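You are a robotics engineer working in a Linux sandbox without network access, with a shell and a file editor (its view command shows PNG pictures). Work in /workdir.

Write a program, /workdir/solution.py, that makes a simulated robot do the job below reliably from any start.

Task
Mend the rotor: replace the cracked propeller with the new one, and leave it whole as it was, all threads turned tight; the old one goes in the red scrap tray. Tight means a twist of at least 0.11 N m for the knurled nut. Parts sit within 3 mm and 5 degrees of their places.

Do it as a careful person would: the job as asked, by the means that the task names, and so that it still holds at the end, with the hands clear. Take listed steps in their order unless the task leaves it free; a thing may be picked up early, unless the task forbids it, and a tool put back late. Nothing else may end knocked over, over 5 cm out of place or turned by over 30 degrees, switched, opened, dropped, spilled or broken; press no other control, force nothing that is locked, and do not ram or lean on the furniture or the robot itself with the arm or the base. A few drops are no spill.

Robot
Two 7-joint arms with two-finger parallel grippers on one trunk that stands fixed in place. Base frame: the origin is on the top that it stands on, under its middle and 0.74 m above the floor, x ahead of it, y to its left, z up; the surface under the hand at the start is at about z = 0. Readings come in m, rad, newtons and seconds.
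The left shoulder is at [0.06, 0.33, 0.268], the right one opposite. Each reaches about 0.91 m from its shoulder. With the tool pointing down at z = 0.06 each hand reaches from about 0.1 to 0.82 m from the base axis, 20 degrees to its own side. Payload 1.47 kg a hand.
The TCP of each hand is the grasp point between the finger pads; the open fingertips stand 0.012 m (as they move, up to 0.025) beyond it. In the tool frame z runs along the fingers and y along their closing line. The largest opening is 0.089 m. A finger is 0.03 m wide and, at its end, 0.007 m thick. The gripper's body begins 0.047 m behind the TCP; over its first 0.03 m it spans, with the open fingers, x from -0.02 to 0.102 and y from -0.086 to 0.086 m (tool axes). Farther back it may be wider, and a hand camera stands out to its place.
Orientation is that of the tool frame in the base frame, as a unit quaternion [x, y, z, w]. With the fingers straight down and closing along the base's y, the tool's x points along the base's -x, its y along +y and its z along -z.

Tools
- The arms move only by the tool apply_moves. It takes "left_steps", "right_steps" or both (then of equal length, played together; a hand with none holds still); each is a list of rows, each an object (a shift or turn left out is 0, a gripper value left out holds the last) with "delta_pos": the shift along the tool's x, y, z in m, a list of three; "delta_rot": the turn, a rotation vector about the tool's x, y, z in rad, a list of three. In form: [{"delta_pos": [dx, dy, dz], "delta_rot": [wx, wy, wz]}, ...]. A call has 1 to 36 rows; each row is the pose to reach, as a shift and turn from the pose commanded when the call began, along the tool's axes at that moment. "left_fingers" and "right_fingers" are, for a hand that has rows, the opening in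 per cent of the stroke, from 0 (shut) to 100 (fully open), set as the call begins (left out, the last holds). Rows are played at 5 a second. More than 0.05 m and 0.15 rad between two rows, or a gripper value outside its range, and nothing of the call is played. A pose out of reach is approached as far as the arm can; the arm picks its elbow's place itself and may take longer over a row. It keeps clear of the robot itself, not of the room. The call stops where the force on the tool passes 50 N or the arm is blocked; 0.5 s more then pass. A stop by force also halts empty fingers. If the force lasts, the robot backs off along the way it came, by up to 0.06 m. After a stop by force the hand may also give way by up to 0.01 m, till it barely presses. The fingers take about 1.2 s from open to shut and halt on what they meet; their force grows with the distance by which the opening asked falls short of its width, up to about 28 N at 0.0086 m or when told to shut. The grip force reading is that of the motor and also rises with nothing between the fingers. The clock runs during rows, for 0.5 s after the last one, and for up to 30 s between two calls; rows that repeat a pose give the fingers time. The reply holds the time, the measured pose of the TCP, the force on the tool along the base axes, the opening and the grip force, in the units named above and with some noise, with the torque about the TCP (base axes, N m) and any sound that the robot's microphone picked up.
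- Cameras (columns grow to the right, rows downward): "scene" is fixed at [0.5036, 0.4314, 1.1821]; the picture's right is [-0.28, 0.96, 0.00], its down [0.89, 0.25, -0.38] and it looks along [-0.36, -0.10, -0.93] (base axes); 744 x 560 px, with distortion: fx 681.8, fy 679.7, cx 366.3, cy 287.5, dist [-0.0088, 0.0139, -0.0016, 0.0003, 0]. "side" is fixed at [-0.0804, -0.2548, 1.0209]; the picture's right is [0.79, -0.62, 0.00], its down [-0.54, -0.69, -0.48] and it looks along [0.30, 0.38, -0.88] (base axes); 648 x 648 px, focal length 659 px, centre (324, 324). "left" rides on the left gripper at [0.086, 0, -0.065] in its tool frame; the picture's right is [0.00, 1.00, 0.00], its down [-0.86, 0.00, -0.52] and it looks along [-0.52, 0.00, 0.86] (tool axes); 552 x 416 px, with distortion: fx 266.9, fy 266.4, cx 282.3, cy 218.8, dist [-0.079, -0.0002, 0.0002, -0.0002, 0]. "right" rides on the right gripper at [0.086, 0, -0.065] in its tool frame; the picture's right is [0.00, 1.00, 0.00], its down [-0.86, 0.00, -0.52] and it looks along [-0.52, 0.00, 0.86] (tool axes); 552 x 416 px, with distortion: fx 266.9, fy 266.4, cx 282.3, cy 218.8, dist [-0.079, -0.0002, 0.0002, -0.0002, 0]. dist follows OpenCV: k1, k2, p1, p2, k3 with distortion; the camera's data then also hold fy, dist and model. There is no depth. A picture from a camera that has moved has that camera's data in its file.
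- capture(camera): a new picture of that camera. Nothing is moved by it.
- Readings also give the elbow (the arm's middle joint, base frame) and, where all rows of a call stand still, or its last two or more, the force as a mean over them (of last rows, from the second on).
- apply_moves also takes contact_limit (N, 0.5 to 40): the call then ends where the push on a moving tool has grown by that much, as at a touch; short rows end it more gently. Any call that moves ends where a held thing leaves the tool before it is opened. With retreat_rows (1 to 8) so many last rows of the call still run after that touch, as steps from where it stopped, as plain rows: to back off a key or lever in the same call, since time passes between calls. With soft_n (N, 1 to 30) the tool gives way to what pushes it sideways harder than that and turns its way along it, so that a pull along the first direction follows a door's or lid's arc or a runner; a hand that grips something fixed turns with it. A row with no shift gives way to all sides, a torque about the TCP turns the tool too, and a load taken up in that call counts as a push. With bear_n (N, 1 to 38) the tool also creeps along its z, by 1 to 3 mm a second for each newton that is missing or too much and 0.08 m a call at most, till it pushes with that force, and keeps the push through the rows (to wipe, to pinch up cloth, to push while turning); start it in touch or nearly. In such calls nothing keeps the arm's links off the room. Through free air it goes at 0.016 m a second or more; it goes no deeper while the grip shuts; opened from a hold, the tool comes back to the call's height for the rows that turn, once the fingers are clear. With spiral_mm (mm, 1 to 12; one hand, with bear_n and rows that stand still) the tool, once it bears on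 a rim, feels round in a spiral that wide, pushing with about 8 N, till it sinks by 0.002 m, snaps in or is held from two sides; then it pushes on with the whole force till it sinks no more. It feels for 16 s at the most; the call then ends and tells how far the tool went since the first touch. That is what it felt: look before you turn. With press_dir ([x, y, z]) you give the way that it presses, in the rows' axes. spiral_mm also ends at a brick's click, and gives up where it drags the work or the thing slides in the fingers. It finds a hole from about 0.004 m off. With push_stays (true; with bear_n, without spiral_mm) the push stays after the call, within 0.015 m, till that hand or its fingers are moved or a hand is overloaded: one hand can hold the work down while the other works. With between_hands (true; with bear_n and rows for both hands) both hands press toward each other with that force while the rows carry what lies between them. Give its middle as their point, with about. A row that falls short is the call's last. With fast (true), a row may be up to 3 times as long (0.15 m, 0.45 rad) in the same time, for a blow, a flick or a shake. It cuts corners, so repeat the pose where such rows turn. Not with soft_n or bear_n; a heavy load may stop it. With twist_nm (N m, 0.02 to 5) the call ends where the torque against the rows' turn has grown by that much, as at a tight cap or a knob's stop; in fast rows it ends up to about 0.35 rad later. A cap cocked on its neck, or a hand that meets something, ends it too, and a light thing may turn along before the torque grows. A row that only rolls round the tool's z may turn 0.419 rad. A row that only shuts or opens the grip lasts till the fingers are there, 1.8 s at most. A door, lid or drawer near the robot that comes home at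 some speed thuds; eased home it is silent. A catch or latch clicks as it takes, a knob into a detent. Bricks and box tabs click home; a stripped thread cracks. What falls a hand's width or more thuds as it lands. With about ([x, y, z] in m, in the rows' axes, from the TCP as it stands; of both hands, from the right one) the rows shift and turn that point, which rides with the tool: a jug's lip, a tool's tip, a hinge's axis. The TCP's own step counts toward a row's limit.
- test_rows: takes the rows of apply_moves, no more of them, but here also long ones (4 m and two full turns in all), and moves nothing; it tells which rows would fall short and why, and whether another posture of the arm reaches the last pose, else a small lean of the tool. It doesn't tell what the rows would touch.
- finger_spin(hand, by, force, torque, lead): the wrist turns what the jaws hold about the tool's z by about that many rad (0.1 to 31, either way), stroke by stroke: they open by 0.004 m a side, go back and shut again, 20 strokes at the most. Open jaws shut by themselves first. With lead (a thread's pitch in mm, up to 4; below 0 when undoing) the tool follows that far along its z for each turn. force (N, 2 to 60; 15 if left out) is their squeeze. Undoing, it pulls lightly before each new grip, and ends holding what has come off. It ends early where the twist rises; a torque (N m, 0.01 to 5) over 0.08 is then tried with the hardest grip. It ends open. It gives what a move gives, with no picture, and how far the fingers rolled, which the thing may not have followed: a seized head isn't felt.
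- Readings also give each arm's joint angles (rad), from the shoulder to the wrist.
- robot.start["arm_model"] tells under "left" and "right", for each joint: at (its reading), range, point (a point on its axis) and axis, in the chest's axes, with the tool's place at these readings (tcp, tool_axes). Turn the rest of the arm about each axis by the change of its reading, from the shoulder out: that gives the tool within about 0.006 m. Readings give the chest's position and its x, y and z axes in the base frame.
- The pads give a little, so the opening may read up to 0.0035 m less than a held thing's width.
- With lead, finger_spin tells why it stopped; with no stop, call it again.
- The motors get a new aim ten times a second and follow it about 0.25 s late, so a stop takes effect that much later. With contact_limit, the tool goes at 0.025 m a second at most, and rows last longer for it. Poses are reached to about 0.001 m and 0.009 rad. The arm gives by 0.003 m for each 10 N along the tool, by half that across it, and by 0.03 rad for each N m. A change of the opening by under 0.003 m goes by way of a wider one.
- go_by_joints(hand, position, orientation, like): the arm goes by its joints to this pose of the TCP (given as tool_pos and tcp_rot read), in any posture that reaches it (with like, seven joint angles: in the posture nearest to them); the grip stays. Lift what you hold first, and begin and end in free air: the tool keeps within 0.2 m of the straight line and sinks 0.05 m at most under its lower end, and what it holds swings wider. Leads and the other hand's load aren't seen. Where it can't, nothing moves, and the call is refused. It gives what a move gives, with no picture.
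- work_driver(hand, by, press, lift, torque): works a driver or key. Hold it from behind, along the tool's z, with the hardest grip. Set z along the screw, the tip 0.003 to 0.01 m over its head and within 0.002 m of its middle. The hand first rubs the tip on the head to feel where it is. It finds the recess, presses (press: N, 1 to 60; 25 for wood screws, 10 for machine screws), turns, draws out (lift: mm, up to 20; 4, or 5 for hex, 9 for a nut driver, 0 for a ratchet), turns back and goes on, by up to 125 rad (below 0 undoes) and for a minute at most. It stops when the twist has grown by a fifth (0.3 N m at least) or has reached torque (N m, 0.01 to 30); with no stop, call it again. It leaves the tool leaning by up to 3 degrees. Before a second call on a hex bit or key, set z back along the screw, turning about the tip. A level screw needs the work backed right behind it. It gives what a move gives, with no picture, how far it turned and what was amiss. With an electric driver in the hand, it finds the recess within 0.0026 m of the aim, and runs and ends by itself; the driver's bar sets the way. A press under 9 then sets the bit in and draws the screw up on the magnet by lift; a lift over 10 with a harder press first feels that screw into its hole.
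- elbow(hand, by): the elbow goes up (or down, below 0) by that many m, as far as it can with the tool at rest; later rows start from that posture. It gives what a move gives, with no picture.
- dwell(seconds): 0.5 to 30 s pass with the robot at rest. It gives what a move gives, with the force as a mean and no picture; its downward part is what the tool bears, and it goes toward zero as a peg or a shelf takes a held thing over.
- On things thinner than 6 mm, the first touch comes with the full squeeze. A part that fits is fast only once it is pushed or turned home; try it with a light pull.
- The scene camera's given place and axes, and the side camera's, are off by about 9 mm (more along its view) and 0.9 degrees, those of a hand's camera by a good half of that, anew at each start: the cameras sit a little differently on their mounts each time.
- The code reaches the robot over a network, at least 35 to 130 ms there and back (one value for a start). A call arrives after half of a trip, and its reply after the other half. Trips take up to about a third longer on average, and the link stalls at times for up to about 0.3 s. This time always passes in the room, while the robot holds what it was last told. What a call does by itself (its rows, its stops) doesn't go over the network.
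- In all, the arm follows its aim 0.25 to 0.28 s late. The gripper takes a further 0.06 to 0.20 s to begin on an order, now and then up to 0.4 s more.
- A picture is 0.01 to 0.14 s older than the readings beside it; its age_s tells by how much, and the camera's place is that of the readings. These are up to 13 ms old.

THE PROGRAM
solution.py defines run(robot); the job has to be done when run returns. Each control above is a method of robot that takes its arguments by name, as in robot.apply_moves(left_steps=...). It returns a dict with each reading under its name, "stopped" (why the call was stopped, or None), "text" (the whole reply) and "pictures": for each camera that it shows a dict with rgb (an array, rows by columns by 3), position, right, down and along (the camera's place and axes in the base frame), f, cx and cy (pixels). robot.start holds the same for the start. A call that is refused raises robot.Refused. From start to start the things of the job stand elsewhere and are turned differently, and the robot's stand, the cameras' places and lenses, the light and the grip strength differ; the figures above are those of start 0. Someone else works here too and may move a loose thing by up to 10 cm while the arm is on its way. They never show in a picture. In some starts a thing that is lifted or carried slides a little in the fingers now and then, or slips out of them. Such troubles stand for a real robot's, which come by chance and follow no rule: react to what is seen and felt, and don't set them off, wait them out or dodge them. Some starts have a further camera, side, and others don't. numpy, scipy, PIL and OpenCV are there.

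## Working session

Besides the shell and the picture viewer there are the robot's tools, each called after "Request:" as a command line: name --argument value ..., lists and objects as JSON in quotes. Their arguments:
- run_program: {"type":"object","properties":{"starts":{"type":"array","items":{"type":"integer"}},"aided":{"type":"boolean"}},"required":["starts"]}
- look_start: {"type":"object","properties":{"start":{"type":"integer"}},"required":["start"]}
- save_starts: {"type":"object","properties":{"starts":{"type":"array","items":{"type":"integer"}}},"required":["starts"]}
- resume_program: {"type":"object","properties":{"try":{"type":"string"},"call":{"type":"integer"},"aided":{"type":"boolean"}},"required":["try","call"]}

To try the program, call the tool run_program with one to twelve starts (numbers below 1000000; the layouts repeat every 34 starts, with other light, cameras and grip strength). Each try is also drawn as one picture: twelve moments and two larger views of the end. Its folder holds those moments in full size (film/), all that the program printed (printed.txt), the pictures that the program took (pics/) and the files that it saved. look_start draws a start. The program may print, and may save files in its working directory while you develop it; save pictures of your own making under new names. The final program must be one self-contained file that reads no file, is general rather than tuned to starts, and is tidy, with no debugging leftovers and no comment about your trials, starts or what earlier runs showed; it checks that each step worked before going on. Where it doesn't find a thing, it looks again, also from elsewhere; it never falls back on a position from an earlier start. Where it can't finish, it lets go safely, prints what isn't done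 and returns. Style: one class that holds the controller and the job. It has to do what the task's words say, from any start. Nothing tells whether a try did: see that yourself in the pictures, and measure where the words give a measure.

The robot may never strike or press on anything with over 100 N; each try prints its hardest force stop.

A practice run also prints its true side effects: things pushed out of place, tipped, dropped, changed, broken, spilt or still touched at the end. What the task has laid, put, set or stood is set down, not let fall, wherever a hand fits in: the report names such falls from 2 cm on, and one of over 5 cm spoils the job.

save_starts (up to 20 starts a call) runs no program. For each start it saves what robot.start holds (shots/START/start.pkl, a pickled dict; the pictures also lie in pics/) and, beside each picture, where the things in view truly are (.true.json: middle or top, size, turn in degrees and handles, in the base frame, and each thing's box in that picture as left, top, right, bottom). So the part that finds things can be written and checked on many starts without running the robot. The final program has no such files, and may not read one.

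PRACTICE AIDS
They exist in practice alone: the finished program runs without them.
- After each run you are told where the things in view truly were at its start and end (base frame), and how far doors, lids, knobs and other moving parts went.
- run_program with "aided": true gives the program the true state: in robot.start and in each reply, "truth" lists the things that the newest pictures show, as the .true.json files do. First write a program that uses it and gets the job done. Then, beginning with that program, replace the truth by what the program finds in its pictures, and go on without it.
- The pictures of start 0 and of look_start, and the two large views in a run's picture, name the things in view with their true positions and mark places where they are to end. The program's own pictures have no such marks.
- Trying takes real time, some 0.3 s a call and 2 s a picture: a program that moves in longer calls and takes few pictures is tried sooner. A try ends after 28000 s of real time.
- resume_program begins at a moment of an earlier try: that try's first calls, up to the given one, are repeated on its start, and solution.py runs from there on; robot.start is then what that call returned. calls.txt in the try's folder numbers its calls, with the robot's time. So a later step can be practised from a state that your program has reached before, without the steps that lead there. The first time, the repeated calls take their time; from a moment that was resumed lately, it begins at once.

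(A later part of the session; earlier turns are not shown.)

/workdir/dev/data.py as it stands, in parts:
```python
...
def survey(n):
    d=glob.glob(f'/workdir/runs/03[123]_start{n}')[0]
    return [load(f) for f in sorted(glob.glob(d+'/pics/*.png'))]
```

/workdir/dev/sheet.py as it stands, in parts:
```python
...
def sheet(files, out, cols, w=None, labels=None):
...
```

```bash
cd /workdir; cat dev/data.py; cat dev/lay.py; cat dev/sheet.py; cat dev/last.sh; cat dev/base.py
```

```text
import json,glob,os,cv2,numpy as np
from lay import layout,start
def load(f):
    p=json.load(open(f[:-4]+'.json')); p['rgb']=cv2.imread(f)[...,::-1].copy(); p['file']=f; return p
def survey(n):
    d=glob.glob(f'/workdir/runs/03[123]_start{n}')[0]
    return [load(f) for f in sorted(glob.glob(d+'/pics/*.png'))]
import json,glob,pickle,numpy as np
def layout(n):
    T={}
    for f in glob.glob(f'/workdir/shots/{n}/pics/*.true.json'):
        for t in json.load(open(f))['things']: T.setdefault(t['name'],t)
    return T
def start(n): return pickle.load(open(f'/workdir/shots/{n}/start.pkl','rb'))
if __name__=='__main__':
    for n in range(34):
        T=layout(n); s=start(n)
        g=lambda k,kk='centre':(np.array(T[k][kk][:2]),T[k]['yaw']) if k in T else (np.array([np.nan]*2),np.nan)
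        r,ry=g('cracked propeller'); p,py=g('new propeller'); t,ty=g('red scrap tray','top'); l,ly=g('rotor leaflet')
        d=p-[0.06,-0.33]
        print(n,'rot',r,ry,'new',p,py,'r=%.2f az=%.0f'%(np.hypot(*d),np.degrees(np.arctan2(d[1],d[0]))),'tray',t,ty,'leaf',np.round(l-r,3),ly,list(s['pictures']),'R',np.round(s['right_tool_pos'],2),'L',np.round(s['left_tool_pos'],2))
import sys, cv2, numpy as np
def sheet(files, out, cols, w=None, labels=None):
    ims=[]
    for i,f in enumerate(files):
        im=cv2.imread(f) if isinstance(f,str) else f.copy()
        if w: im=cv2.resize(im,(w,int(im.shape[0]*w/im.shape[1])),interpolation=cv2.INTER_AREA if w<im.shape[1] else cv2.INTER_CUBIC)
        if labels: cv2.putText(im,str(labels[i]),(5,20),0,0.6,(0,255,255),2)
        ims.append(im)
    H=max(i.shape[0] for i in ims); W=max(i.shape[1] for i in ims)
    rows=(len(ims)+cols-1)//cols
    S=np.zeros((H*rows,W*cols,3),np.uint8)
    for k,im in enumerate(ims):
        r,c=divmod(k,cols); S[r*H:r*H+im.shape[0],c*W:c*W+im.shape[1]]=im
    cv2.imwrite(out,S)
#!/bin/bash
# last.sh [glob] [cols] [w]
cd /workdir; d=$(ls -d runs/* | tail -1); echo $d
cd dev; python3 -c "
from sheet import *
import glob,os
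fs=[f for f in sorted(glob.glob('../$d/pics/${1:-*}.png')) if '/000_' not in f]
if fs: sheet(fs,'/tmp/a.png',${2:-3},${3:-552},[os.path.basename(f)[:-4] for f in fs])"
import numpy as np, time, cv2, pickle
from scipy.spatial.transform import Rotation as Rot
np.set_printoptions(precision=4,suppress=True,linewidth=200)
def down(yaw,tilt=0.0):
    return Rot.from_euler('z',yaw).as_matrix()@np.diag([-1.,1,-1])@Rot.from_euler('y',tilt).as_matrix()
class B:
    def __init__(s,robot):
        s.r=robot; s.last=robot.start
    def pose(s,h):
        return np.array(s.last[h+'_tool_pos']),Rot.from_quat(s.last[h+'_tcp_rot']).as_matrix()
    def yaw(s,h):
        R=s.pose(h)[1]; return np.degrees(np.arctan2(-R[1,0],-R[0,0]))
    def rows(s,h,p,R,step=0.04,rstep=0.13,hold=0):
        p0,R0=s.pose(h)
        if R is None: R=R0
        d=R0.T@(np.array(p)-p0); w=Rot.from_matrix(R0.T@R).as_rotvec()
        n=int(max(1,np.ceil(np.linalg.norm(d)/step),np.ceil(np.linalg.norm(w)/rstep)))
        rows=[{'delta_pos':(d*k/n).tolist(),'delta_rot':(w*k/n).tolist()} for k in range(1,n+1)]
        return rows+[rows[-1]]*hold
    def call(s,name,verbose=True,**kw):
        t=time.time()
        r=getattr(s.r,name)(**kw)
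        if 'left_tool_pos' in r: s.last=r
        h=kw.get('hand') or ('left' if 'left_steps' in kw else 'right')
        if verbose:
            ex=[l[:100] if l.startswith("stopped in row") else l for l in r["text"].split("\n") if not l.startswith(("hardest","stops so",'left_','right_','chest','t:','left joints','right joints'))]
            print(name,{k:v for k,v in kw.items() if not k.endswith('steps')},'t',r.get('t'),[r.get(h+k) for k in('_tool_pos','_wrist_force','_moment','_opening','_gripper_force')],'yaw %.1f'%s.yaw(h),ex,'%.1fs'%(time.time()-t))
        return r
    def move(s,h,p,R=None,f=None,step=0.04,rstep=0.13,hold=0,**kw):
        rows=s.rows(h,p,R,step,rstep,hold)
        while len(rows)>36:
            s.call('apply_moves',**{h+'_steps':rows[:30]})
            rows=s.rows(h,p,R,step,rstep,hold)
        if f is not None: kw[h+'_fingers']=f
        return s.call('apply_moves',**{h+'_steps':rows},**kw)
    def grip(s,h,f,n=1):
        return s.call('apply_moves',**{h+'_steps':[{}]*n,h+'_fingers':f})
    def cap(s,c):
        r=s.call('capture',verbose=False,camera=c); s.truth=r.get('truth',[]); return r['pictures'][c]
class Arm:
    def __init__(s,start,h):
        m=start['arm_model'][h]
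        C=np.array(start['chest axes']).T; c=np.array(start['chest position'])
        s.at=np.array(m['at']); s.range=np.array(m['range'])
        s.pt=np.array(m['point'])@C.T+c; s.ax=np.array(m['axis'])@C.T
        s.ax/=np.linalg.norm(s.ax,axis=1)[:,None]
        s.tcp=C@np.array(m['tcp'])+c; s.R=C@np.array(m['tool_axes']).T
    def fk(s,q):
        R=np.eye(3); t=np.zeros(3); P=[];A=[]
        for i in range(7):
            p=R@s.pt[i]+t; a=R@s.ax[i]; P.append(p);A.append(a)
            Q=Rot.from_rotvec(a*(q[i]-s.at[i])).as_matrix()
            R=Q@R; t=Q@(t-p)+p
        return R@s.tcp+t,R@s.R,np.array(P),np.array(A)
    def ik(s,p,R,q0,fixed=(),it=200):
        q=np.array(q0,float); free=[i for i in range(7) if i not in fixed]
        for _ in range(it):
            t,Q,P,A=s.fk(q)
            e=np.r_[p-t,0.3*Rot.from_matrix(R@Q.T).as_rotvec()]
            if np.linalg.norm(e)<1e-5: break
            J=np.vstack([np.cross(A,t-P).T,0.3*A.T])[:,free]
            d=J.T@np.linalg.solve(J@J.T+1e-4*np.eye(6),e)
            q[free]+=d*min(1,0.3/np.abs(d).max())
            q=np.clip(q,s.range[:,0],s.range[:,1])
        return q,np.linalg.norm(e)
def quat(R): return Rot.from_matrix(R).as_quat().tolist()
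def park(b):
    L=Arm(b.r.start,'left'); q=np.array([0.5,-0.6,-1.6,1.5,0,1.3,0.]); p,R,P,A=L.fk(q)
    b.call('go_by_joints',verbose=False,hand='left',position=p.tolist(),orientation=quat(R),like=q.tolist())
def tr(b,name):
    return [(t['name'],t.get('centre'),t['size'],t['yaw'],t.get('tilt')) for t in b.truth if name in t['name']]
def mv(b,p,yaw=None,f=None,step=0.04,hold=3,h='right',**kw):
    return b.move(h,p,None if yaw is None else down(np.radians(yaw)),f=f,step=step,hold=hold,**kw)
def roll(b,deg,f=None,pre=0,dz=0.0,post=0,h='right',**kw):
    n=int(np.ceil(abs(np.radians(deg))/0.41))
    rows=[{}]*pre+[{'delta_rot':[0,0,-np.radians(deg)*k/n],'delta_pos':[0,0,-dz*k/n]} for k in range(1,n+1)]
    rows+=[rows[-1]]*post
    if f is not None: kw[h+'_fingers']=f
    return b.call('apply_moves',**{h+'_steps':rows},**kw)
def pull_free(b,h='right'):
    r=b.call('apply_moves',right_steps=[{'delta_pos':[0,0,-0.0015*k]} for k in range(1,5)],contact_limit=5)
    return r['stopped'] is None
def unscrew(b,xy,first_test,y0=-240,span=140):
    for i in range(25):
        b.call('apply_moves',verbose=False,right_steps=[{}]*4+[{'delta_rot':[0,0,-np.radians(span)*k/6]} for k in range(1,7)],right_fingers=0)
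        if i>=first_test:
            if pull_free(b): return
        p,R=b.pose('right'); d=R.T@(np.array([*xy,0.1015])-p)
        b.call('apply_moves',verbose=False,right_steps=[{}]*3+[{'delta_pos':(d*k/6).tolist(),'delta_rot':[0,0,np.radians(span)*k/6]} for k in range(1,7)],right_fingers=34)
def setdown(b,xy,yaw,z,f):
    p=b.pose('right')[0]
    mv(b,[p[0],p[1],0.14],hold=0)
    mv(b,[*xy,0.14],yaw,hold=0)
    mv(b,[*xy,z+0.01],yaw)
    mv(b,[*xy,z-0.01],yaw,step=0.002,hold=0,contact_limit=3)
    b.cap('right')
    b.grip('right',f)
    mv(b,[*xy,z+0.04],yaw)
    b.cap('right')
    mv(b,[*xy,0.14],yaw,hold=0)
class C(B):
    """tracks the commanded pose"""
    def __init__(s,robot):
        B.__init__(s,robot); s.cmd={h:B.pose(s,h) for h in('left','right')}
    def meas(s,h): return B.pose(s,h)
    def pose(s,h): return s.cmd[h]
    def yaw(s,h):
        R=s.meas(h)[1]; return np.degrees(np.arctan2(-R[1,0],-R[0,0]))
    def call(s,name,verbose=True,**kw):
        r=B.call(s,name,verbose,**kw)
        for h in('left','right'):
            if name=='apply_moves' and h+'_steps' in kw:
                if r['stopped'] or 'bear_n' in kw or 'soft_n' in kw or 'out of reach' in r['text']: s.cmd[h]=s.meas(h)
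                else:
                    p,R=s.cmd[h]; w=kw[h+'_steps'][-1]
                    s.cmd[h]=(p+R@np.array(w.get('delta_pos',[0,0,0])),R@Rot.from_rotvec(w.get('delta_rot',[0,0,0])).as_matrix())
            elif name in('finger_spin','go_by_joints') and kw['hand']==h: s.cmd[h]=s.meas(h)
        return r
def settle(b,p,h='right',n=3,tol=0.0004,gain=1.0):
    p=np.array(p,float)
    for i in range(n):
        e=p-b.meas(h)[0]
        if np.linalg.norm(e[:2])<tol and abs(e[2])<0.001: break
        b.move(h,b.cmd[h][0]+gain*e,hold=1)
def settle2(b,p,h='right',n=3,tol=0.0006):
    p=np.array(p,float)
    for i in range(n):
        e=p-B.pose(b,h)[0]
        if np.linalg.norm(e[:2])<tol and abs(e[2])<0.001: break
        b.call('apply_moves',verbose=False,**{h+'_steps':[{'delta_pos':(B.pose(b,h)[1].T@e).tolist()}]*2})
def mz(b,n=6,h='right'):
    return np.mean([b.call('apply_moves',verbose=False,**{h+'_steps':[{}]})[h+'_moment'] for i in range(n)],0)
```

```bash
cd /workdir/dev; python3 -c "
from data import *; from sheet import *
P=survey(0)
sheet([p['rgb'][...,::-1].copy() for p in P],'/tmp/a.png',4,480,[os.path.basename(p['file']) for p in P])
"; python3 lay.py | cut -c1-170
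```

```text
0 rot [0.195 0.25 ] -90.0 new [ 0.201 -0.092] 48.0 r=0.28 az=59 tray [0.154 0.679] -88.0 leaf [0.273 0.052] -70.0 ['scene', 'right', 'left', 'side'] R [0.46 0.01 0.31] L 
1 rot [0.245 0.3  ] -90.0 new [ 0.172 -0.106] -67.0 r=0.25 az=63 tray [0.173 0.689] -71.0 leaf [0.251 0.086] -80.0 ['scene', 'right', 'left', 'side'] R [0.39 0.06 0.3 ] L
2 rot [0.245 0.3  ] -90.0 new [ 0.307 -0.076] -96.0 r=0.35 az=46 tray [0.284 0.694] -76.0 leaf [ 0.283 -0.081] -82.0 ['scene', 'right', 'left', 'side'] R [0.39 0.06 0.31]
3 rot [0.245 0.25 ] -90.0 new [ 0.273 -0.001] -111.0 r=0.39 az=57 tray [0.146 0.59 ] -88.0 leaf [ 0.323 -0.084] -102.0 ['scene', 'right', 'left', 'side'] R [0.46 0.03 0.3
4 rot [0.245 0.3  ] -90.0 new [ 0.258 -0.077] 128.0 r=0.32 az=52 tray [0.157 0.689] -99.0 leaf [0.257 0.035] -103.0 ['scene', 'right', 'left', 'side'] R [0.39 0.07 0.33] 
5 rot [0.245 0.3  ] -90.0 new [ 0.211 -0.042] 35.0 r=0.33 az=62 tray [0.264 0.691] -98.0 leaf [0.256 0.062] -91.0 ['scene', 'right', 'left', 'side'] R [0.5  0.03 0.31] L 
6 rot [0.245 0.3  ] -90.0 new [ 0.202 -0.089] -111.0 r=0.28 az=59 tray [0.168 0.695] -92.0 leaf [0.242 0.066] -78.0 ['scene', 'right', 'left', 'side'] R [0.39 0.07 0.34] 
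7 rot [ 0.195 -0.15 ] -90.0 new [ 0.13  -0.583] 78.0 r=0.26 az=-75 tray [0.217 0.252] -99.0 leaf [ 0.311 -0.025] -98.0 ['scene', 'right', 'left', 'side'] R [ 0.39 -0.51  
8 rot [0.245 0.3  ] -90.0 new [ 0.243 -0.012] -175.0 r=0.37 az=60 tray [0.281 0.692] -103.0 leaf [0.307 0.008] -79.0 ['scene', 'right', 'left', 'side'] R [0.46 0.02 0.34]
9 rot [ 0.315 -0.251] -45.0 new [ 0.401 -0.539] -13.0 r=0.40 az=-32 tray [0.16  0.061] -46.0 leaf [0.258 0.112] -45.0 ['scene', 'right', 'left', 'side'] R [ 0.4  -0.43  0
10 rot [0.245 0.3  ] -90.0 new [0.197 0.189] -12.0 r=0.54 az=75 tray [0.315 0.738] -109.0 leaf [ 0.303 -0.061] -100.0 ['scene', 'right', 'left', 'side'] R [0.39 0.   0.4 
11 rot [0.245 0.3  ] -90.0 new [ 0.333 -0.148] -95.0 r=0.33 az=34 tray [0.268 0.69 ] -83.0 leaf [ 0.262 -0.03 ] -84.0 ['scene', 'right', 'left', 'side'] R [0.39 0.04 0.34
12 rot [0.245 0.2  ] -90.0 new [ 0.266 -0.057] 60.0 r=0.34 az=53 tray [0.178 0.613] -111.0 leaf [0.27  0.029] -80.0 ['scene', 'right', 'left', 'side'] R [0.46 0.03 0.35] 
13 rot [0.245 0.25 ] -90.0 new [0.23  0.022] -11.0 r=0.39 az=64 tray [0.3   0.634] -82.0 leaf [ 0.321 -0.063] -90.0 ['scene', 'right', 'left', 'side'] R [0.46 0.02 0.36] 
14 rot [0.245 0.25 ] -90.0 new [ 0.339 -0.09 ] 79.0 r=0.37 az=41 tray [0.159 0.664] -79.0 leaf [ 0.327 -0.026] -102.0 ['scene', 'right', 'left', 'side'] R [0.39 0.06 0.36
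15 rot [0.195 0.3  ] -90.0 new [ 0.262 -0.096] -173.0 r=0.31 az=49 tray [0.252 0.675] -84.0 leaf [ 0.332 -0.006] -102.0 ['scene', 'right', 'left', 'side'] R [0.39 0.05 0.
16 rot [0.245 0.3  ] -90.0 new [ 0.284 -0.175] 132.0 r=0.27 az=35 tray [0.173 0.722] -85.0 leaf [ 0.281 -0.02 ] -89.0 ['scene', 'right', 'left', 'side'] R [0.39 0.05 0.35
17 rot [0.195 0.25 ] -90.0 new [ 0.211 -0.016] -98.0 r=0.35 az=64 tray [0.247 0.674] -93.0 leaf [0.334 0.076] -79.0 ['scene', 'right', 'left', 'side'] R [0.39 0.07 0.34] 
18 rot [0.195 0.25 ] -90.0 new [ 0.254 -0.045] -175.0 r=0.34 az=56 tray [0.276 0.665] -72.0 leaf [ 0.325 -0.031] -85.0 ['scene', 'right', 'left', 'side'] R [0.39 0.05 0.3
19 rot [0.245 0.3  ] -90.0 new [0.251 0.155] -32.0 r=0.52 az=69 tray [0.261 0.738] -71.0 leaf [0.325 0.097] -87.0 ['scene', 'right', 'left', 'side'] R [0.39 0.06 0.32] L 
20 rot [0.195 0.25 ] -90.0 new [ 0.196 -0.049] -129.0 r=0.31 az=64 tray [0.133 0.654] -101.0 leaf [0.314 0.097] -99.0 ['scene', 'right', 'left', 'side'] R [0.32 0.03 0.38
21 rot [0.195 0.3  ] -90.0 new [ 0.246 -0.031] -178.0 r=0.35 az=58 tray [0.176 0.712] -93.0 leaf [0.277 0.041] -89.0 ['scene', 'right', 'left', 'side'] R [0.39 0.07 0.32]
22 rot [0.245 0.3  ] -90.0 new [0.189 0.003] 111.0 r=0.36 az=69 tray [0.234 0.733] -91.0 leaf [0.264 0.011] -91.0 ['scene', 'right', 'left', 'side'] R [0.39 0.07 0.35] L 
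23 rot [0.195 0.3  ] -90.0 new [ 0.189 -0.141] 95.0 r=0.23 az=56 tray [0.234 0.686] -79.0 leaf [nan nan] nan ['scene', 'right', 'left', 'side'] R [0.31 0.06 0.4 ] L [0.19
24 rot [0.245 0.3  ] -90.0 new [0.186 0.016] -49.0 r=0.37 az=70 tray [0.221 0.693] -108.0 leaf [0.287 0.086] -88.0 ['scene', 'right', 'left', 'side'] R [0.39 0.07 0.33] L
25 rot [0.195 0.25 ] -90.0 new [0.228 0.038] -136.0 r=0.40 az=65 tray [0.122 0.675] -74.0 leaf [ 0.334 -0.029] -98.0 ['scene', 'right', 'left', 'side'] R [0.39 0.03 0.3 ]
26 rot [0.245 0.3  ] -90.0 new [ 0.217 -0.156] 2.0 r=0.23 az=48 tray [0.267 0.721] -85.0 leaf [0.335 0.002] -105.0 ['scene', 'right', 'left', 'side'] R [0.38 0.07 0.34] L
27 rot [ 0.195 -0.15 ] -90.0 new [ 0.262 -0.384] -71.0 r=0.21 az=-15 tray [0.223 0.24 ] -102.0 leaf [ 0.299 -0.101] -86.0 ['scene', 'right', 'left', 'side'] R [ 0.36 -0.3
28 rot [0.195 0.25 ] -90.0 new [ 0.23  -0.142] 49.0 r=0.25 az=48 tray [0.147 0.643] -87.0 leaf [0.338 0.053] -76.0 ['scene', 'right', 'left', 'side'] R [0.46 0.01 0.34] L
29 rot [0.245 0.3  ] -90.0 new [0.347 0.176] -86.0 r=0.58 az=60 tray [0.186 0.706] -86.0 leaf [0.301 0.016] -100.0 ['scene', 'right', 'left', 'side'] R [0.39 0.02 0.39] L
30 rot [0.195 0.25 ] -90.0 new [ 0.322 -0.032] 174.0 r=0.40 az=49 tray [0.154 0.667] -97.0 leaf [0.252 0.12 ] -85.0 ['scene', 'right', 'left', 'side'] R [0.39 0.01 0.39] 
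31 rot [0.195 0.25 ] -90.0 new [0.175 0.025] -81.0 r=0.37 az=72 tray [0.13  0.662] -93.0 leaf [0.319 0.072] -76.0 ['scene', 'right', 'left', 'side'] R [0.32 0.06 0.4 ] L 
32 rot [0.245 0.3  ] -90.0 new [0.148 0.012] -73.0 r=0.35 az=76 tray [0.283 0.73 ] -100.0 leaf [0.293 0.017] -105.0 ['scene', 'right', 'left', 'side'] R [0.31 0.06 0.4 ] 
33 rot [0.195 0.25 ] -90.0 new [0.294 0.077] -90.0 r=0.47 az=60 tray [0.235 0.648] -88.0 leaf [0.285 0.135] -106.0 ['scene', 'right', 'left', 'side'] R [0.39 0.04 0.36] L
```

View /tmp/a.png

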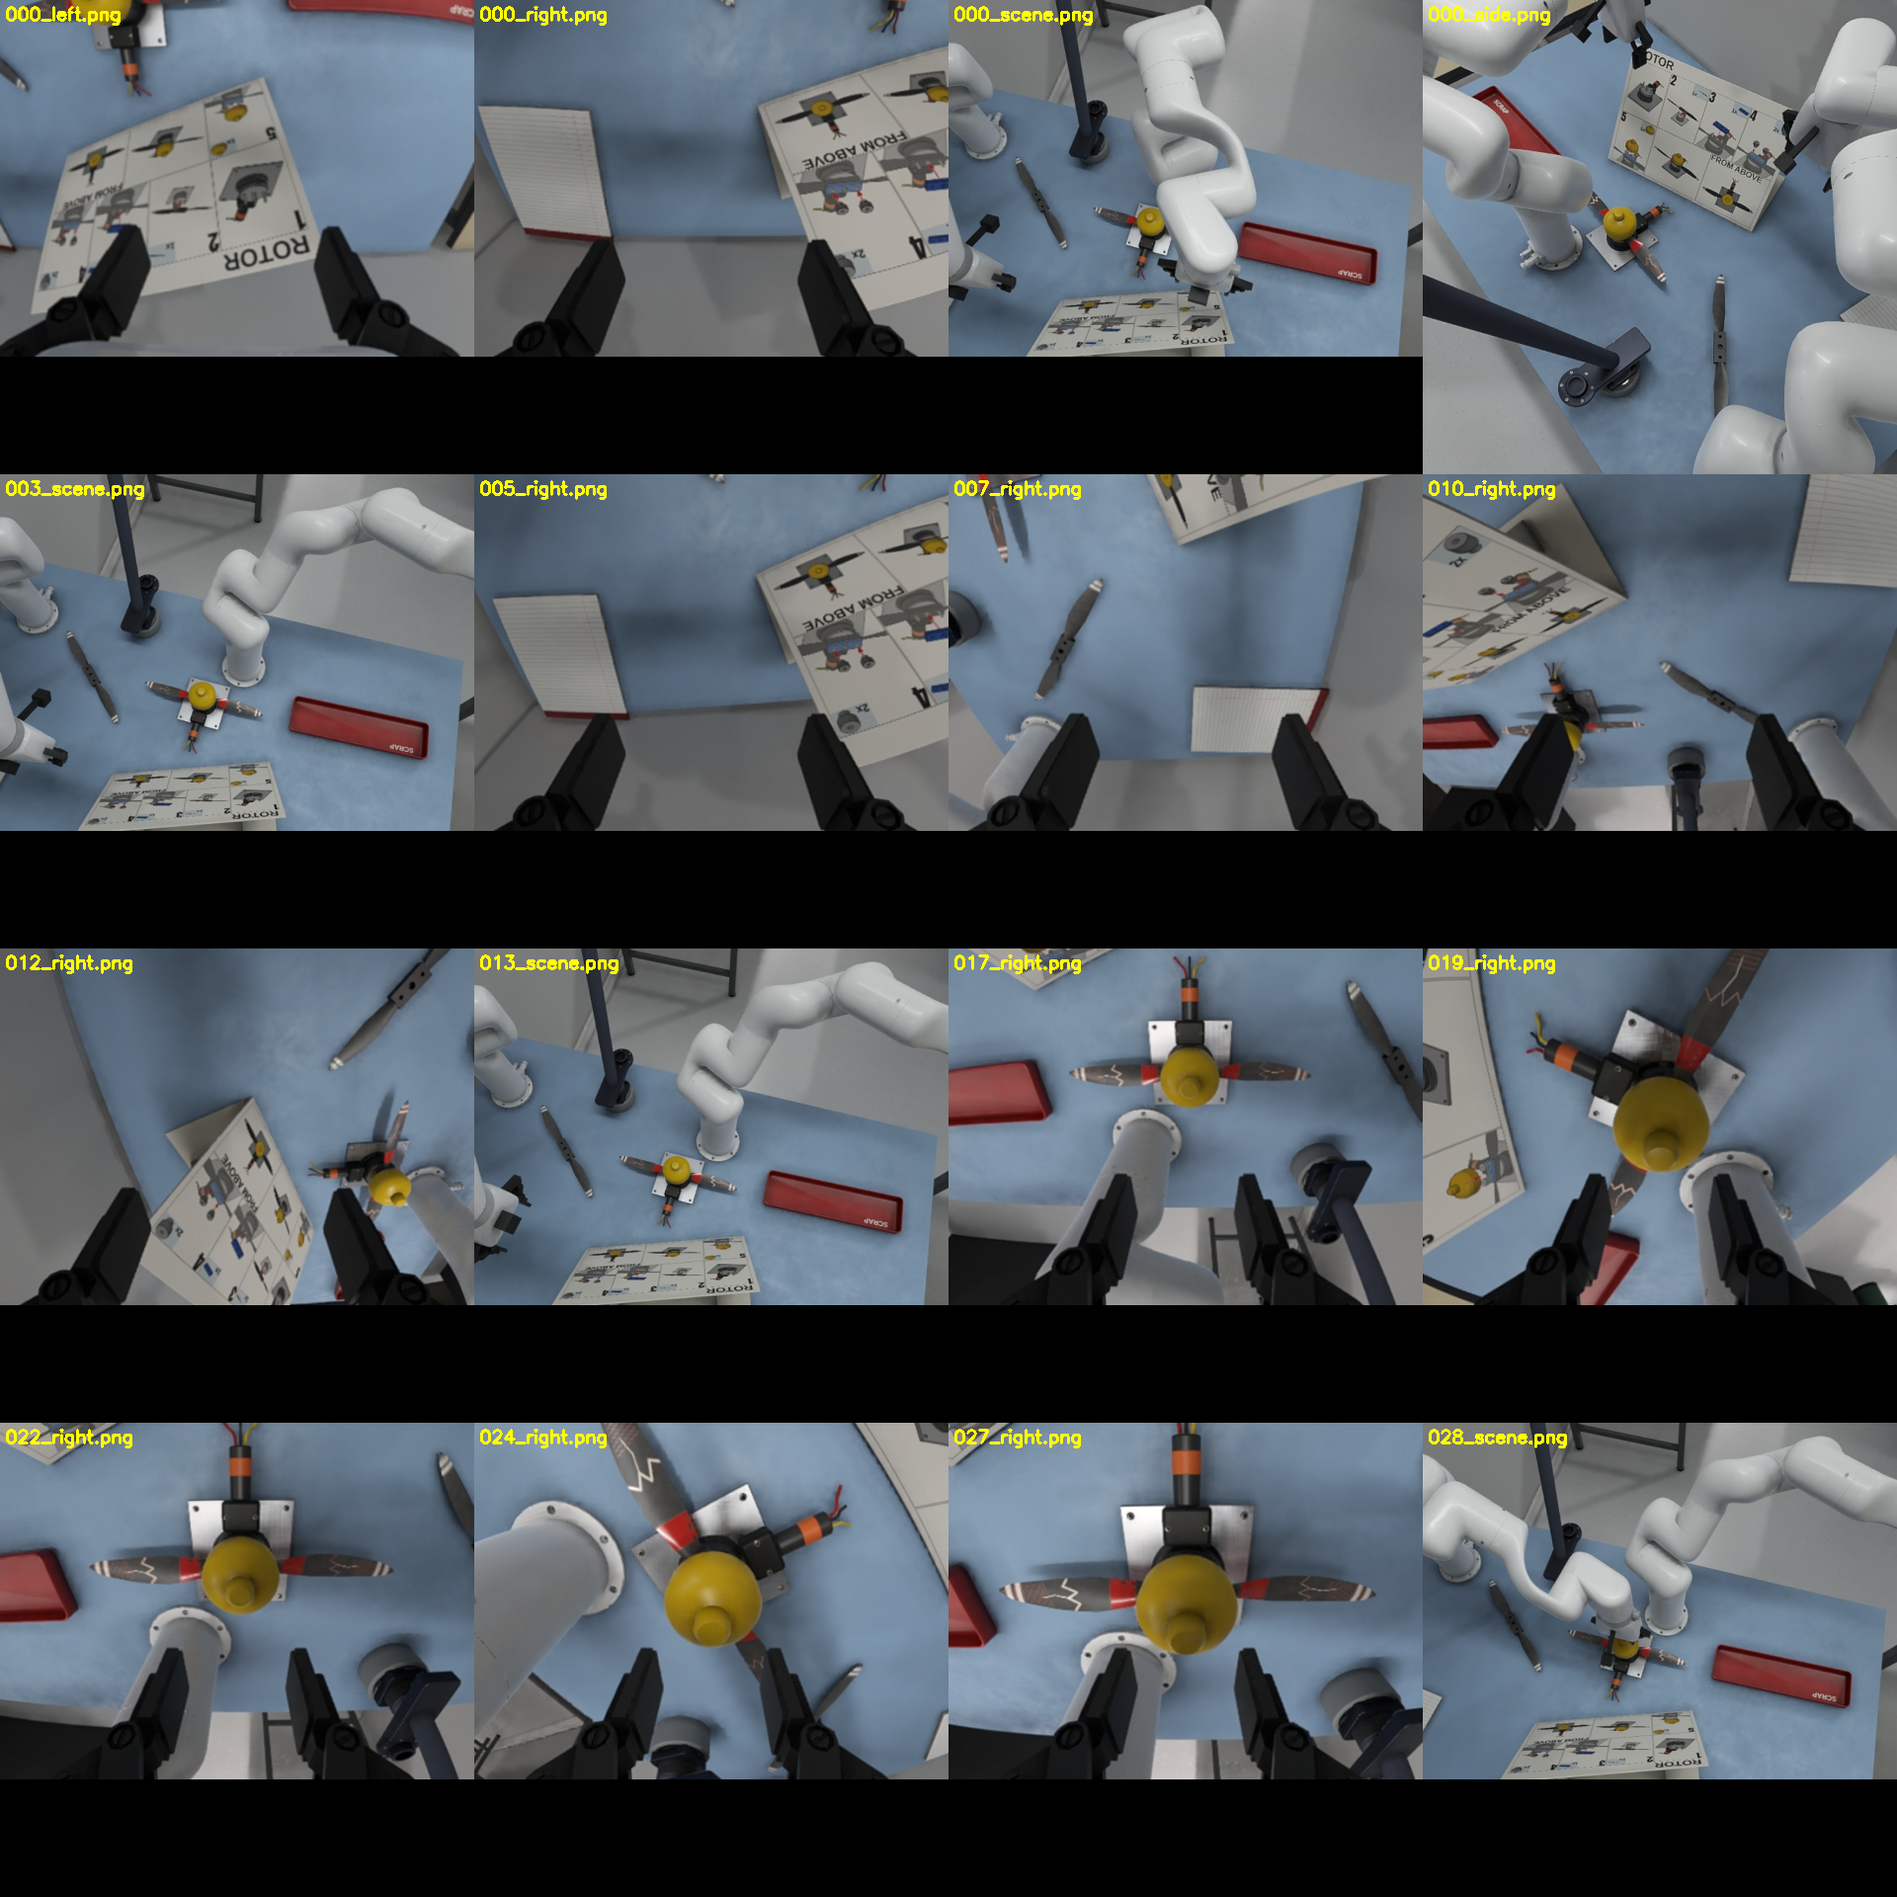

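```bash
cd /workdir/dev; python3 -c "
from data import *; from sheet import *
ims=[]
for n in range(34):
    P=survey(n); S=[p for p in P if 'scene' in p['file']]
    ims.append(S[2]['rgb'][...,::-1].copy())
sheet(ims,'/tmp/a.png',6,330,list(range(34)))
"
```

```text
(no output)
```

View /tmp/a.png

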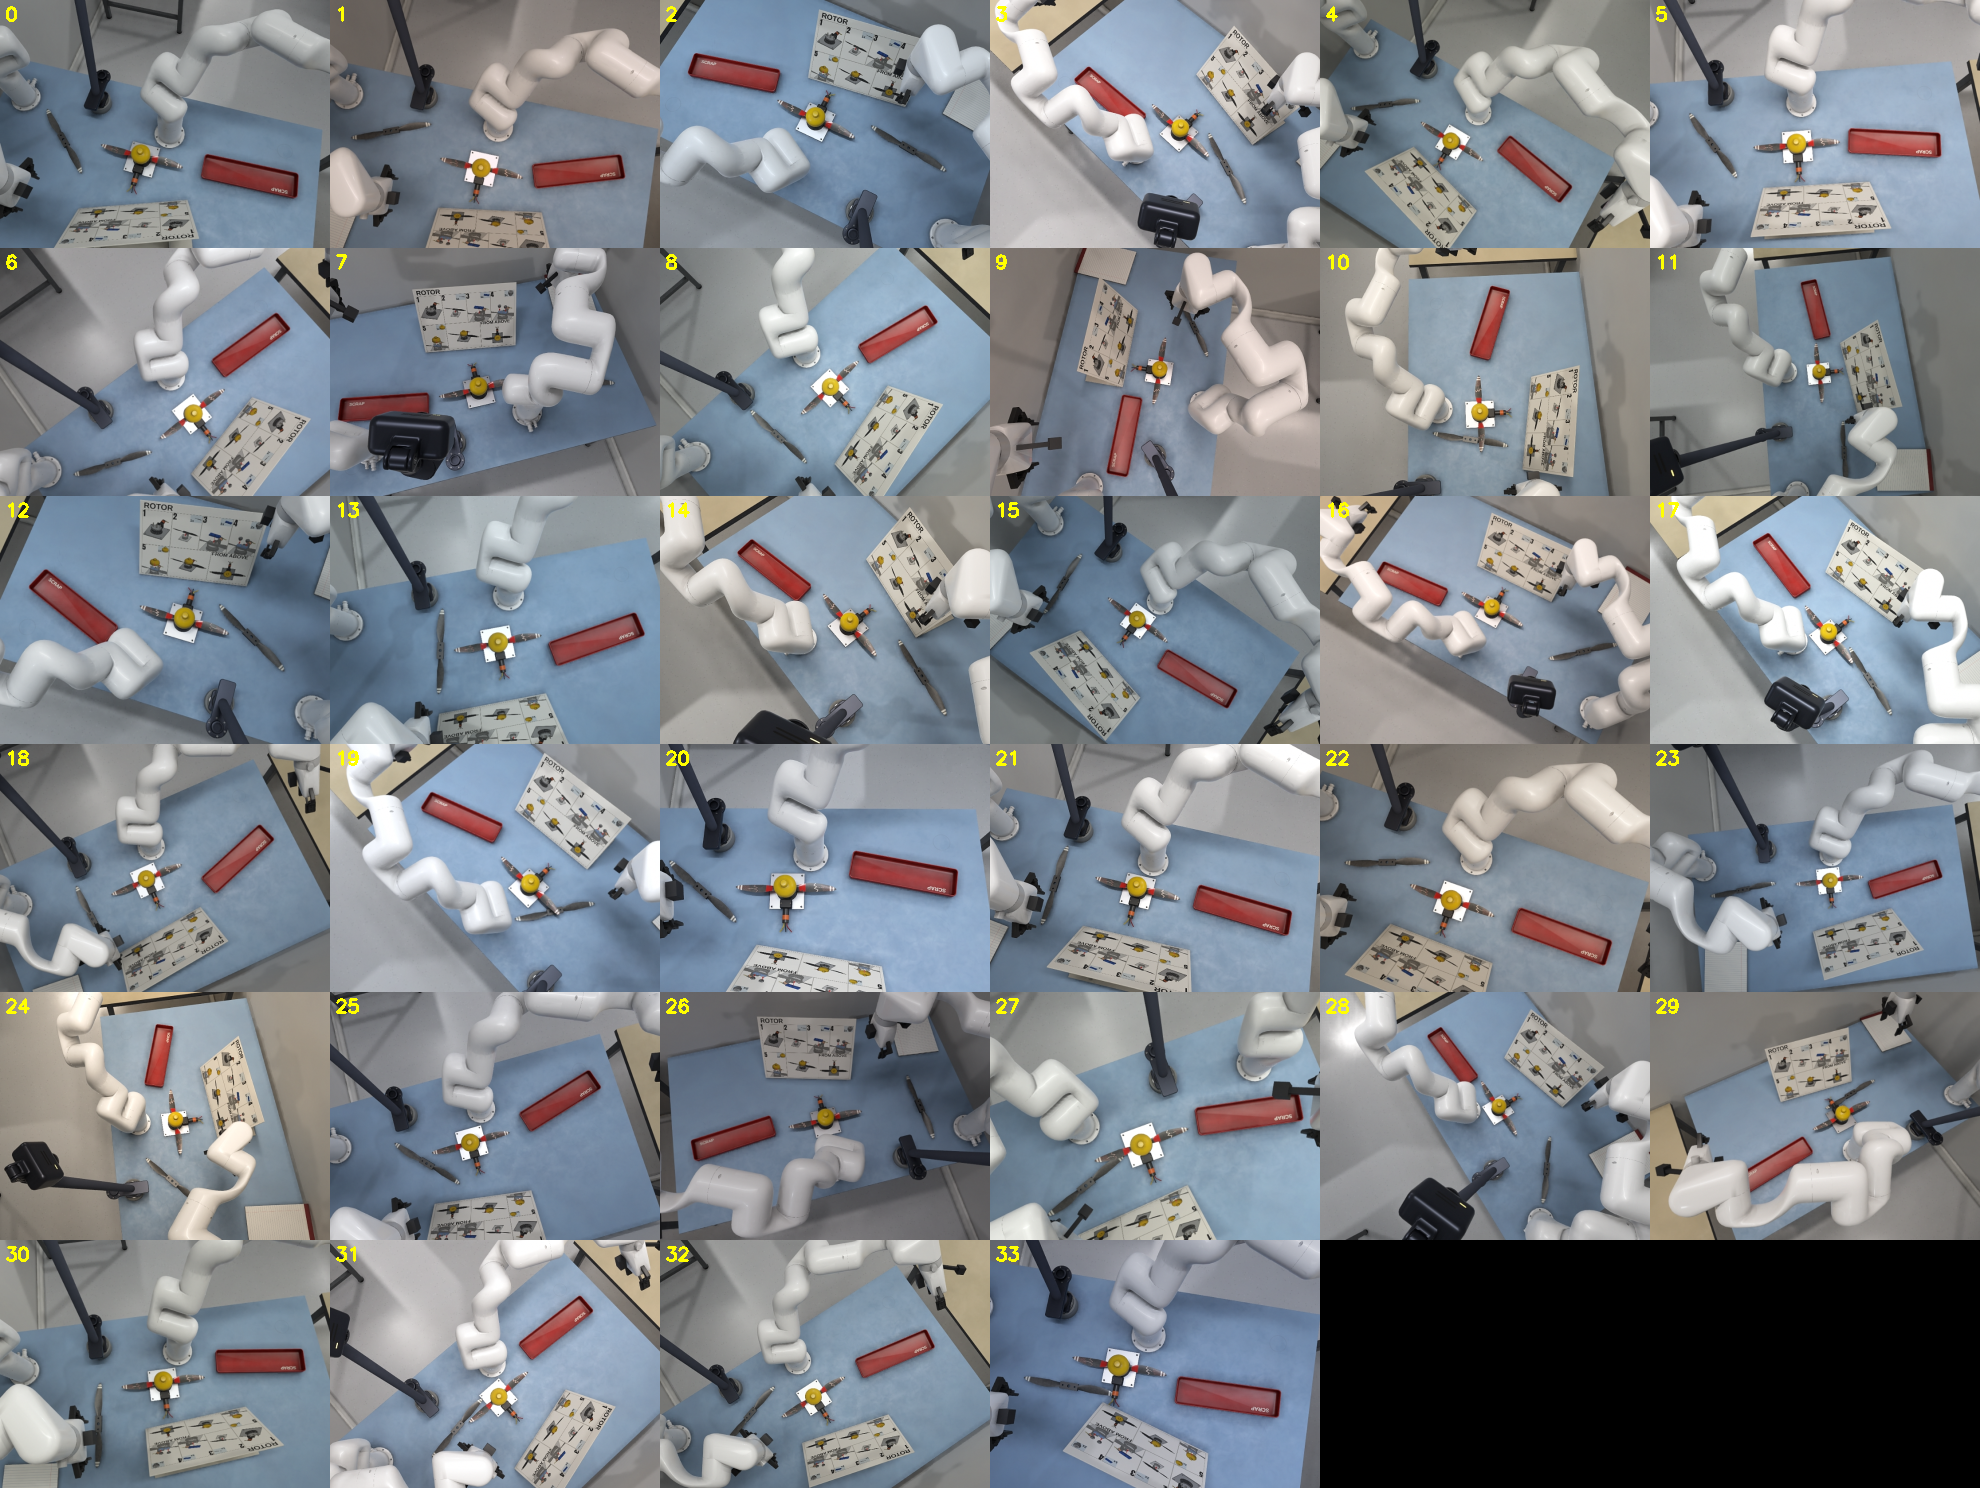

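```bash
cd /workdir/dev; cat > v1.py <<'EOF'
import numpy as np, cv2
from data import *; from sheet import *
def prepare(pic):
    v={k:np.array(pic[k],float) for k in('position','right','down','along')}
    v['R']=np.array([v['right'],v['down'],v['along']])
    v.update(fx=pic['f'],fy=pic.get('fy') or pic['f'],cx=pic['cx'],cy=pic['cy'],dist=np.array(pic.get('dist') or [0]*5,float))
    rgb=cv2.GaussianBlur(pic['rgb'].astype(np.float32),(0,0),0.7)
    L=np.log(rgb+6)
    a=L[...,2]-L[...,0]; b=L[...,1]-(L[...,0]+L[...,2])/2; l=L.mean(2)
    ok=(l>np.log(50))
    s=np.stack([a,b,l],-1)[::3,::3][ok[::3,::3]]
    m=np.array([np.percentile(s[:,0],88),0,0])
    for i in range(5): m=np.median(s[abs(s[:,0]-m[0])<0.1],0)
    v['bench']=m; v['abl']=np.stack([a,b,l],-1)-m.astype(np.float32); v['rgb']=pic['rgb']
    return v
def project(v,P):
    q=(np.asarray(P)-v['position'])@v['R'].T
    z=np.maximum(q[...,2],1e-6); x,y=q[...,0]/z,q[...,1]/z; r=x*x+y*y
    k1,k2,p1,p2,k3=v['dist']; bad=r>2.6; r=np.minimum(r,2.6); g=1+r*(k1+r*(k2+r*k3))
    u=v['fx']*(x*g+2*p1*x*y+p2*(r+2*x*x))+v['cx']; w=v['fy']*(y*g+2*p2*x*y+p1*(r+2*y*y))+v['cy']
    return np.where(bad[...,None],-99,np.stack([u,w],-1))
if __name__=='__main__':
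    H=np.zeros((400,600))
    ims=[]
    for n in range(34):
        P=survey(n); V=[prepare(p) for p in P]
        print(n,[tuple(np.round(v['bench'][:2],2).tolist())+(int(np.exp(v['bench'][2])),) for v in V[:4]], np.round(np.ptp([v['bench'] for v,p in zip(V,P) if 'right.' in p['file']],axis=0),2))
        for v in V:
            x=v['abl'][v['abl'][...,2]>-1.1]
            H+=np.histogram2d(x[:,1],x[:,0],bins=(400,600),range=((-1.0,1.0),(-2.2,0.8)))[0]
        if n in(1,9,17,24,29,33):
            for k in(4,6,11,14):
                ims.append(cv2.applyColorMap(np.clip(V[k]['abl'][...,0]*250+170,0,255).astype(np.uint8),cv2.COLORMAP_JET))
    im=cv2.applyColorMap((np.log1p(H)/np.log1p(H.max())*255).astype(np.uint8),cv2.COLORMAP_JET)
    for a in np.arange(-2,0.8,0.5): cv2.line(im,(int((a+2.2)*200),0),(int((a+2.2)*200),400),(255,255,255))
    for b in (-0.5,0,0.5): cv2.line(im,(0,int((b+1)*200)),(600,int((b+1)*200)),(255,255,255))
    cv2.imwrite('/tmp/h.png',im); sheet(ims,'/tmp/a.png',6,300)
EOF
python3 v1.py | head -12
```

```text
0 [(0.3199999928474426, 0.009999999776482582, 140), (0.3199999928474426, 0.009999999776482582, 116), (0.33000001311302185, 0.019999999552965164, 126), (0.33000001311302185, 0.009999999776482582, 128)] [0.02 0.   0.27]
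1 [(0.3400000035762787, 0.03999999910593033, 129), (0.3100000023841858, 0.029999999329447746, 110), (0.18000000715255737, -0.0, 122), (0.25999999046325684, 0.019999999552965164, 133)] [0.02 0.   0.21]
2 [(0.3700000047683716, 0.019999999552965164, 142), (0.3100000023841858, 0.009999999776482582, 118), (0.3799999952316284, 0.009999999776482582, 133), (0.27000001072883606, 0.019999999552965164, 147)] [0.02 0.   0.24]
3 [(0.25999999046325684, -0.0, 165), (0.25999999046325684, 0.009999999776482582, 166), (0.25, -0.0, 167), (0.1899999976158142, -0.019999999552965164, 174)] [0.02 0.   0.19]
4 [(0.25, 0.009999999776482582, 133), (0.2800000011920929, 0.029999999329447746, 129), (0.25, 0.029999999329447746, 130), (0.28999999165534973, 0.029999999329447746, 144)] [0.02 0.   0.39]
5 [(0.2800000011920929, 0.019999999552965164, 162), (0.27000001072883606, 0.009999999776482582, 155), (0.23000000417232513, 0.0, 165), (0.23000000417232513, 0.009999999776482582, 167)] [0.03 0.   0.22]
6 [(0.2800000011920929, -0.009999999776482582, 154), (0.23000000417232513, -0.009999999776482582, 136), (0.28999999165534973, -0.0, 146), (0.38999998569488525, 0.0, 141)] [0.02 0.   0.18]
7 [(0.4300000071525574, 0.019999999552965164, 142), (0.3499999940395355, -0.019999999552965164, 103), (0.33000001311302185, -0.009999999776482582, 119), (0.2800000011920929, -0.009999999776482582, 136)] [0.02 0.   0.27]
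8 [(0.23999999463558197, 0.019999999552965164, 180), (0.3100000023841858, 0.019999999552965164, 129), (0.28999999165534973, 0.019999999552965164, 151), (0.3100000023841858, 0.019999999552965164, 132)] [0.02 0.   0.26]
9 [(0.3499999940395355, 0.0, 124), (0.25999999046325684, -0.0, 129), (0.20999999344348907, -0.009999999776482582, 122), (0.27000001072883606, -0.009999999776482582, 117)] [0.01 0.   0.14]
10 [(0.28999999165534973, 0.019999999552965164, 159), (0.23000000417232513, 0.019999999552965164, 145), (0.18000000715255737, 0.019999999552965164, 158), (0.25999999046325684, 0.019999999552965164, 162)] [0.02 0.   0.28]
11 [(0.23999999463558197, 0.019999999552965164, 131), (0.23999999463558197, 0.009999999776482582, 109), (0.28999999165534973, 0.019999999552965164, 120), (0.27000001072883606, 0.009999999776482582, 134)] [0.02 0.   0.33]
```

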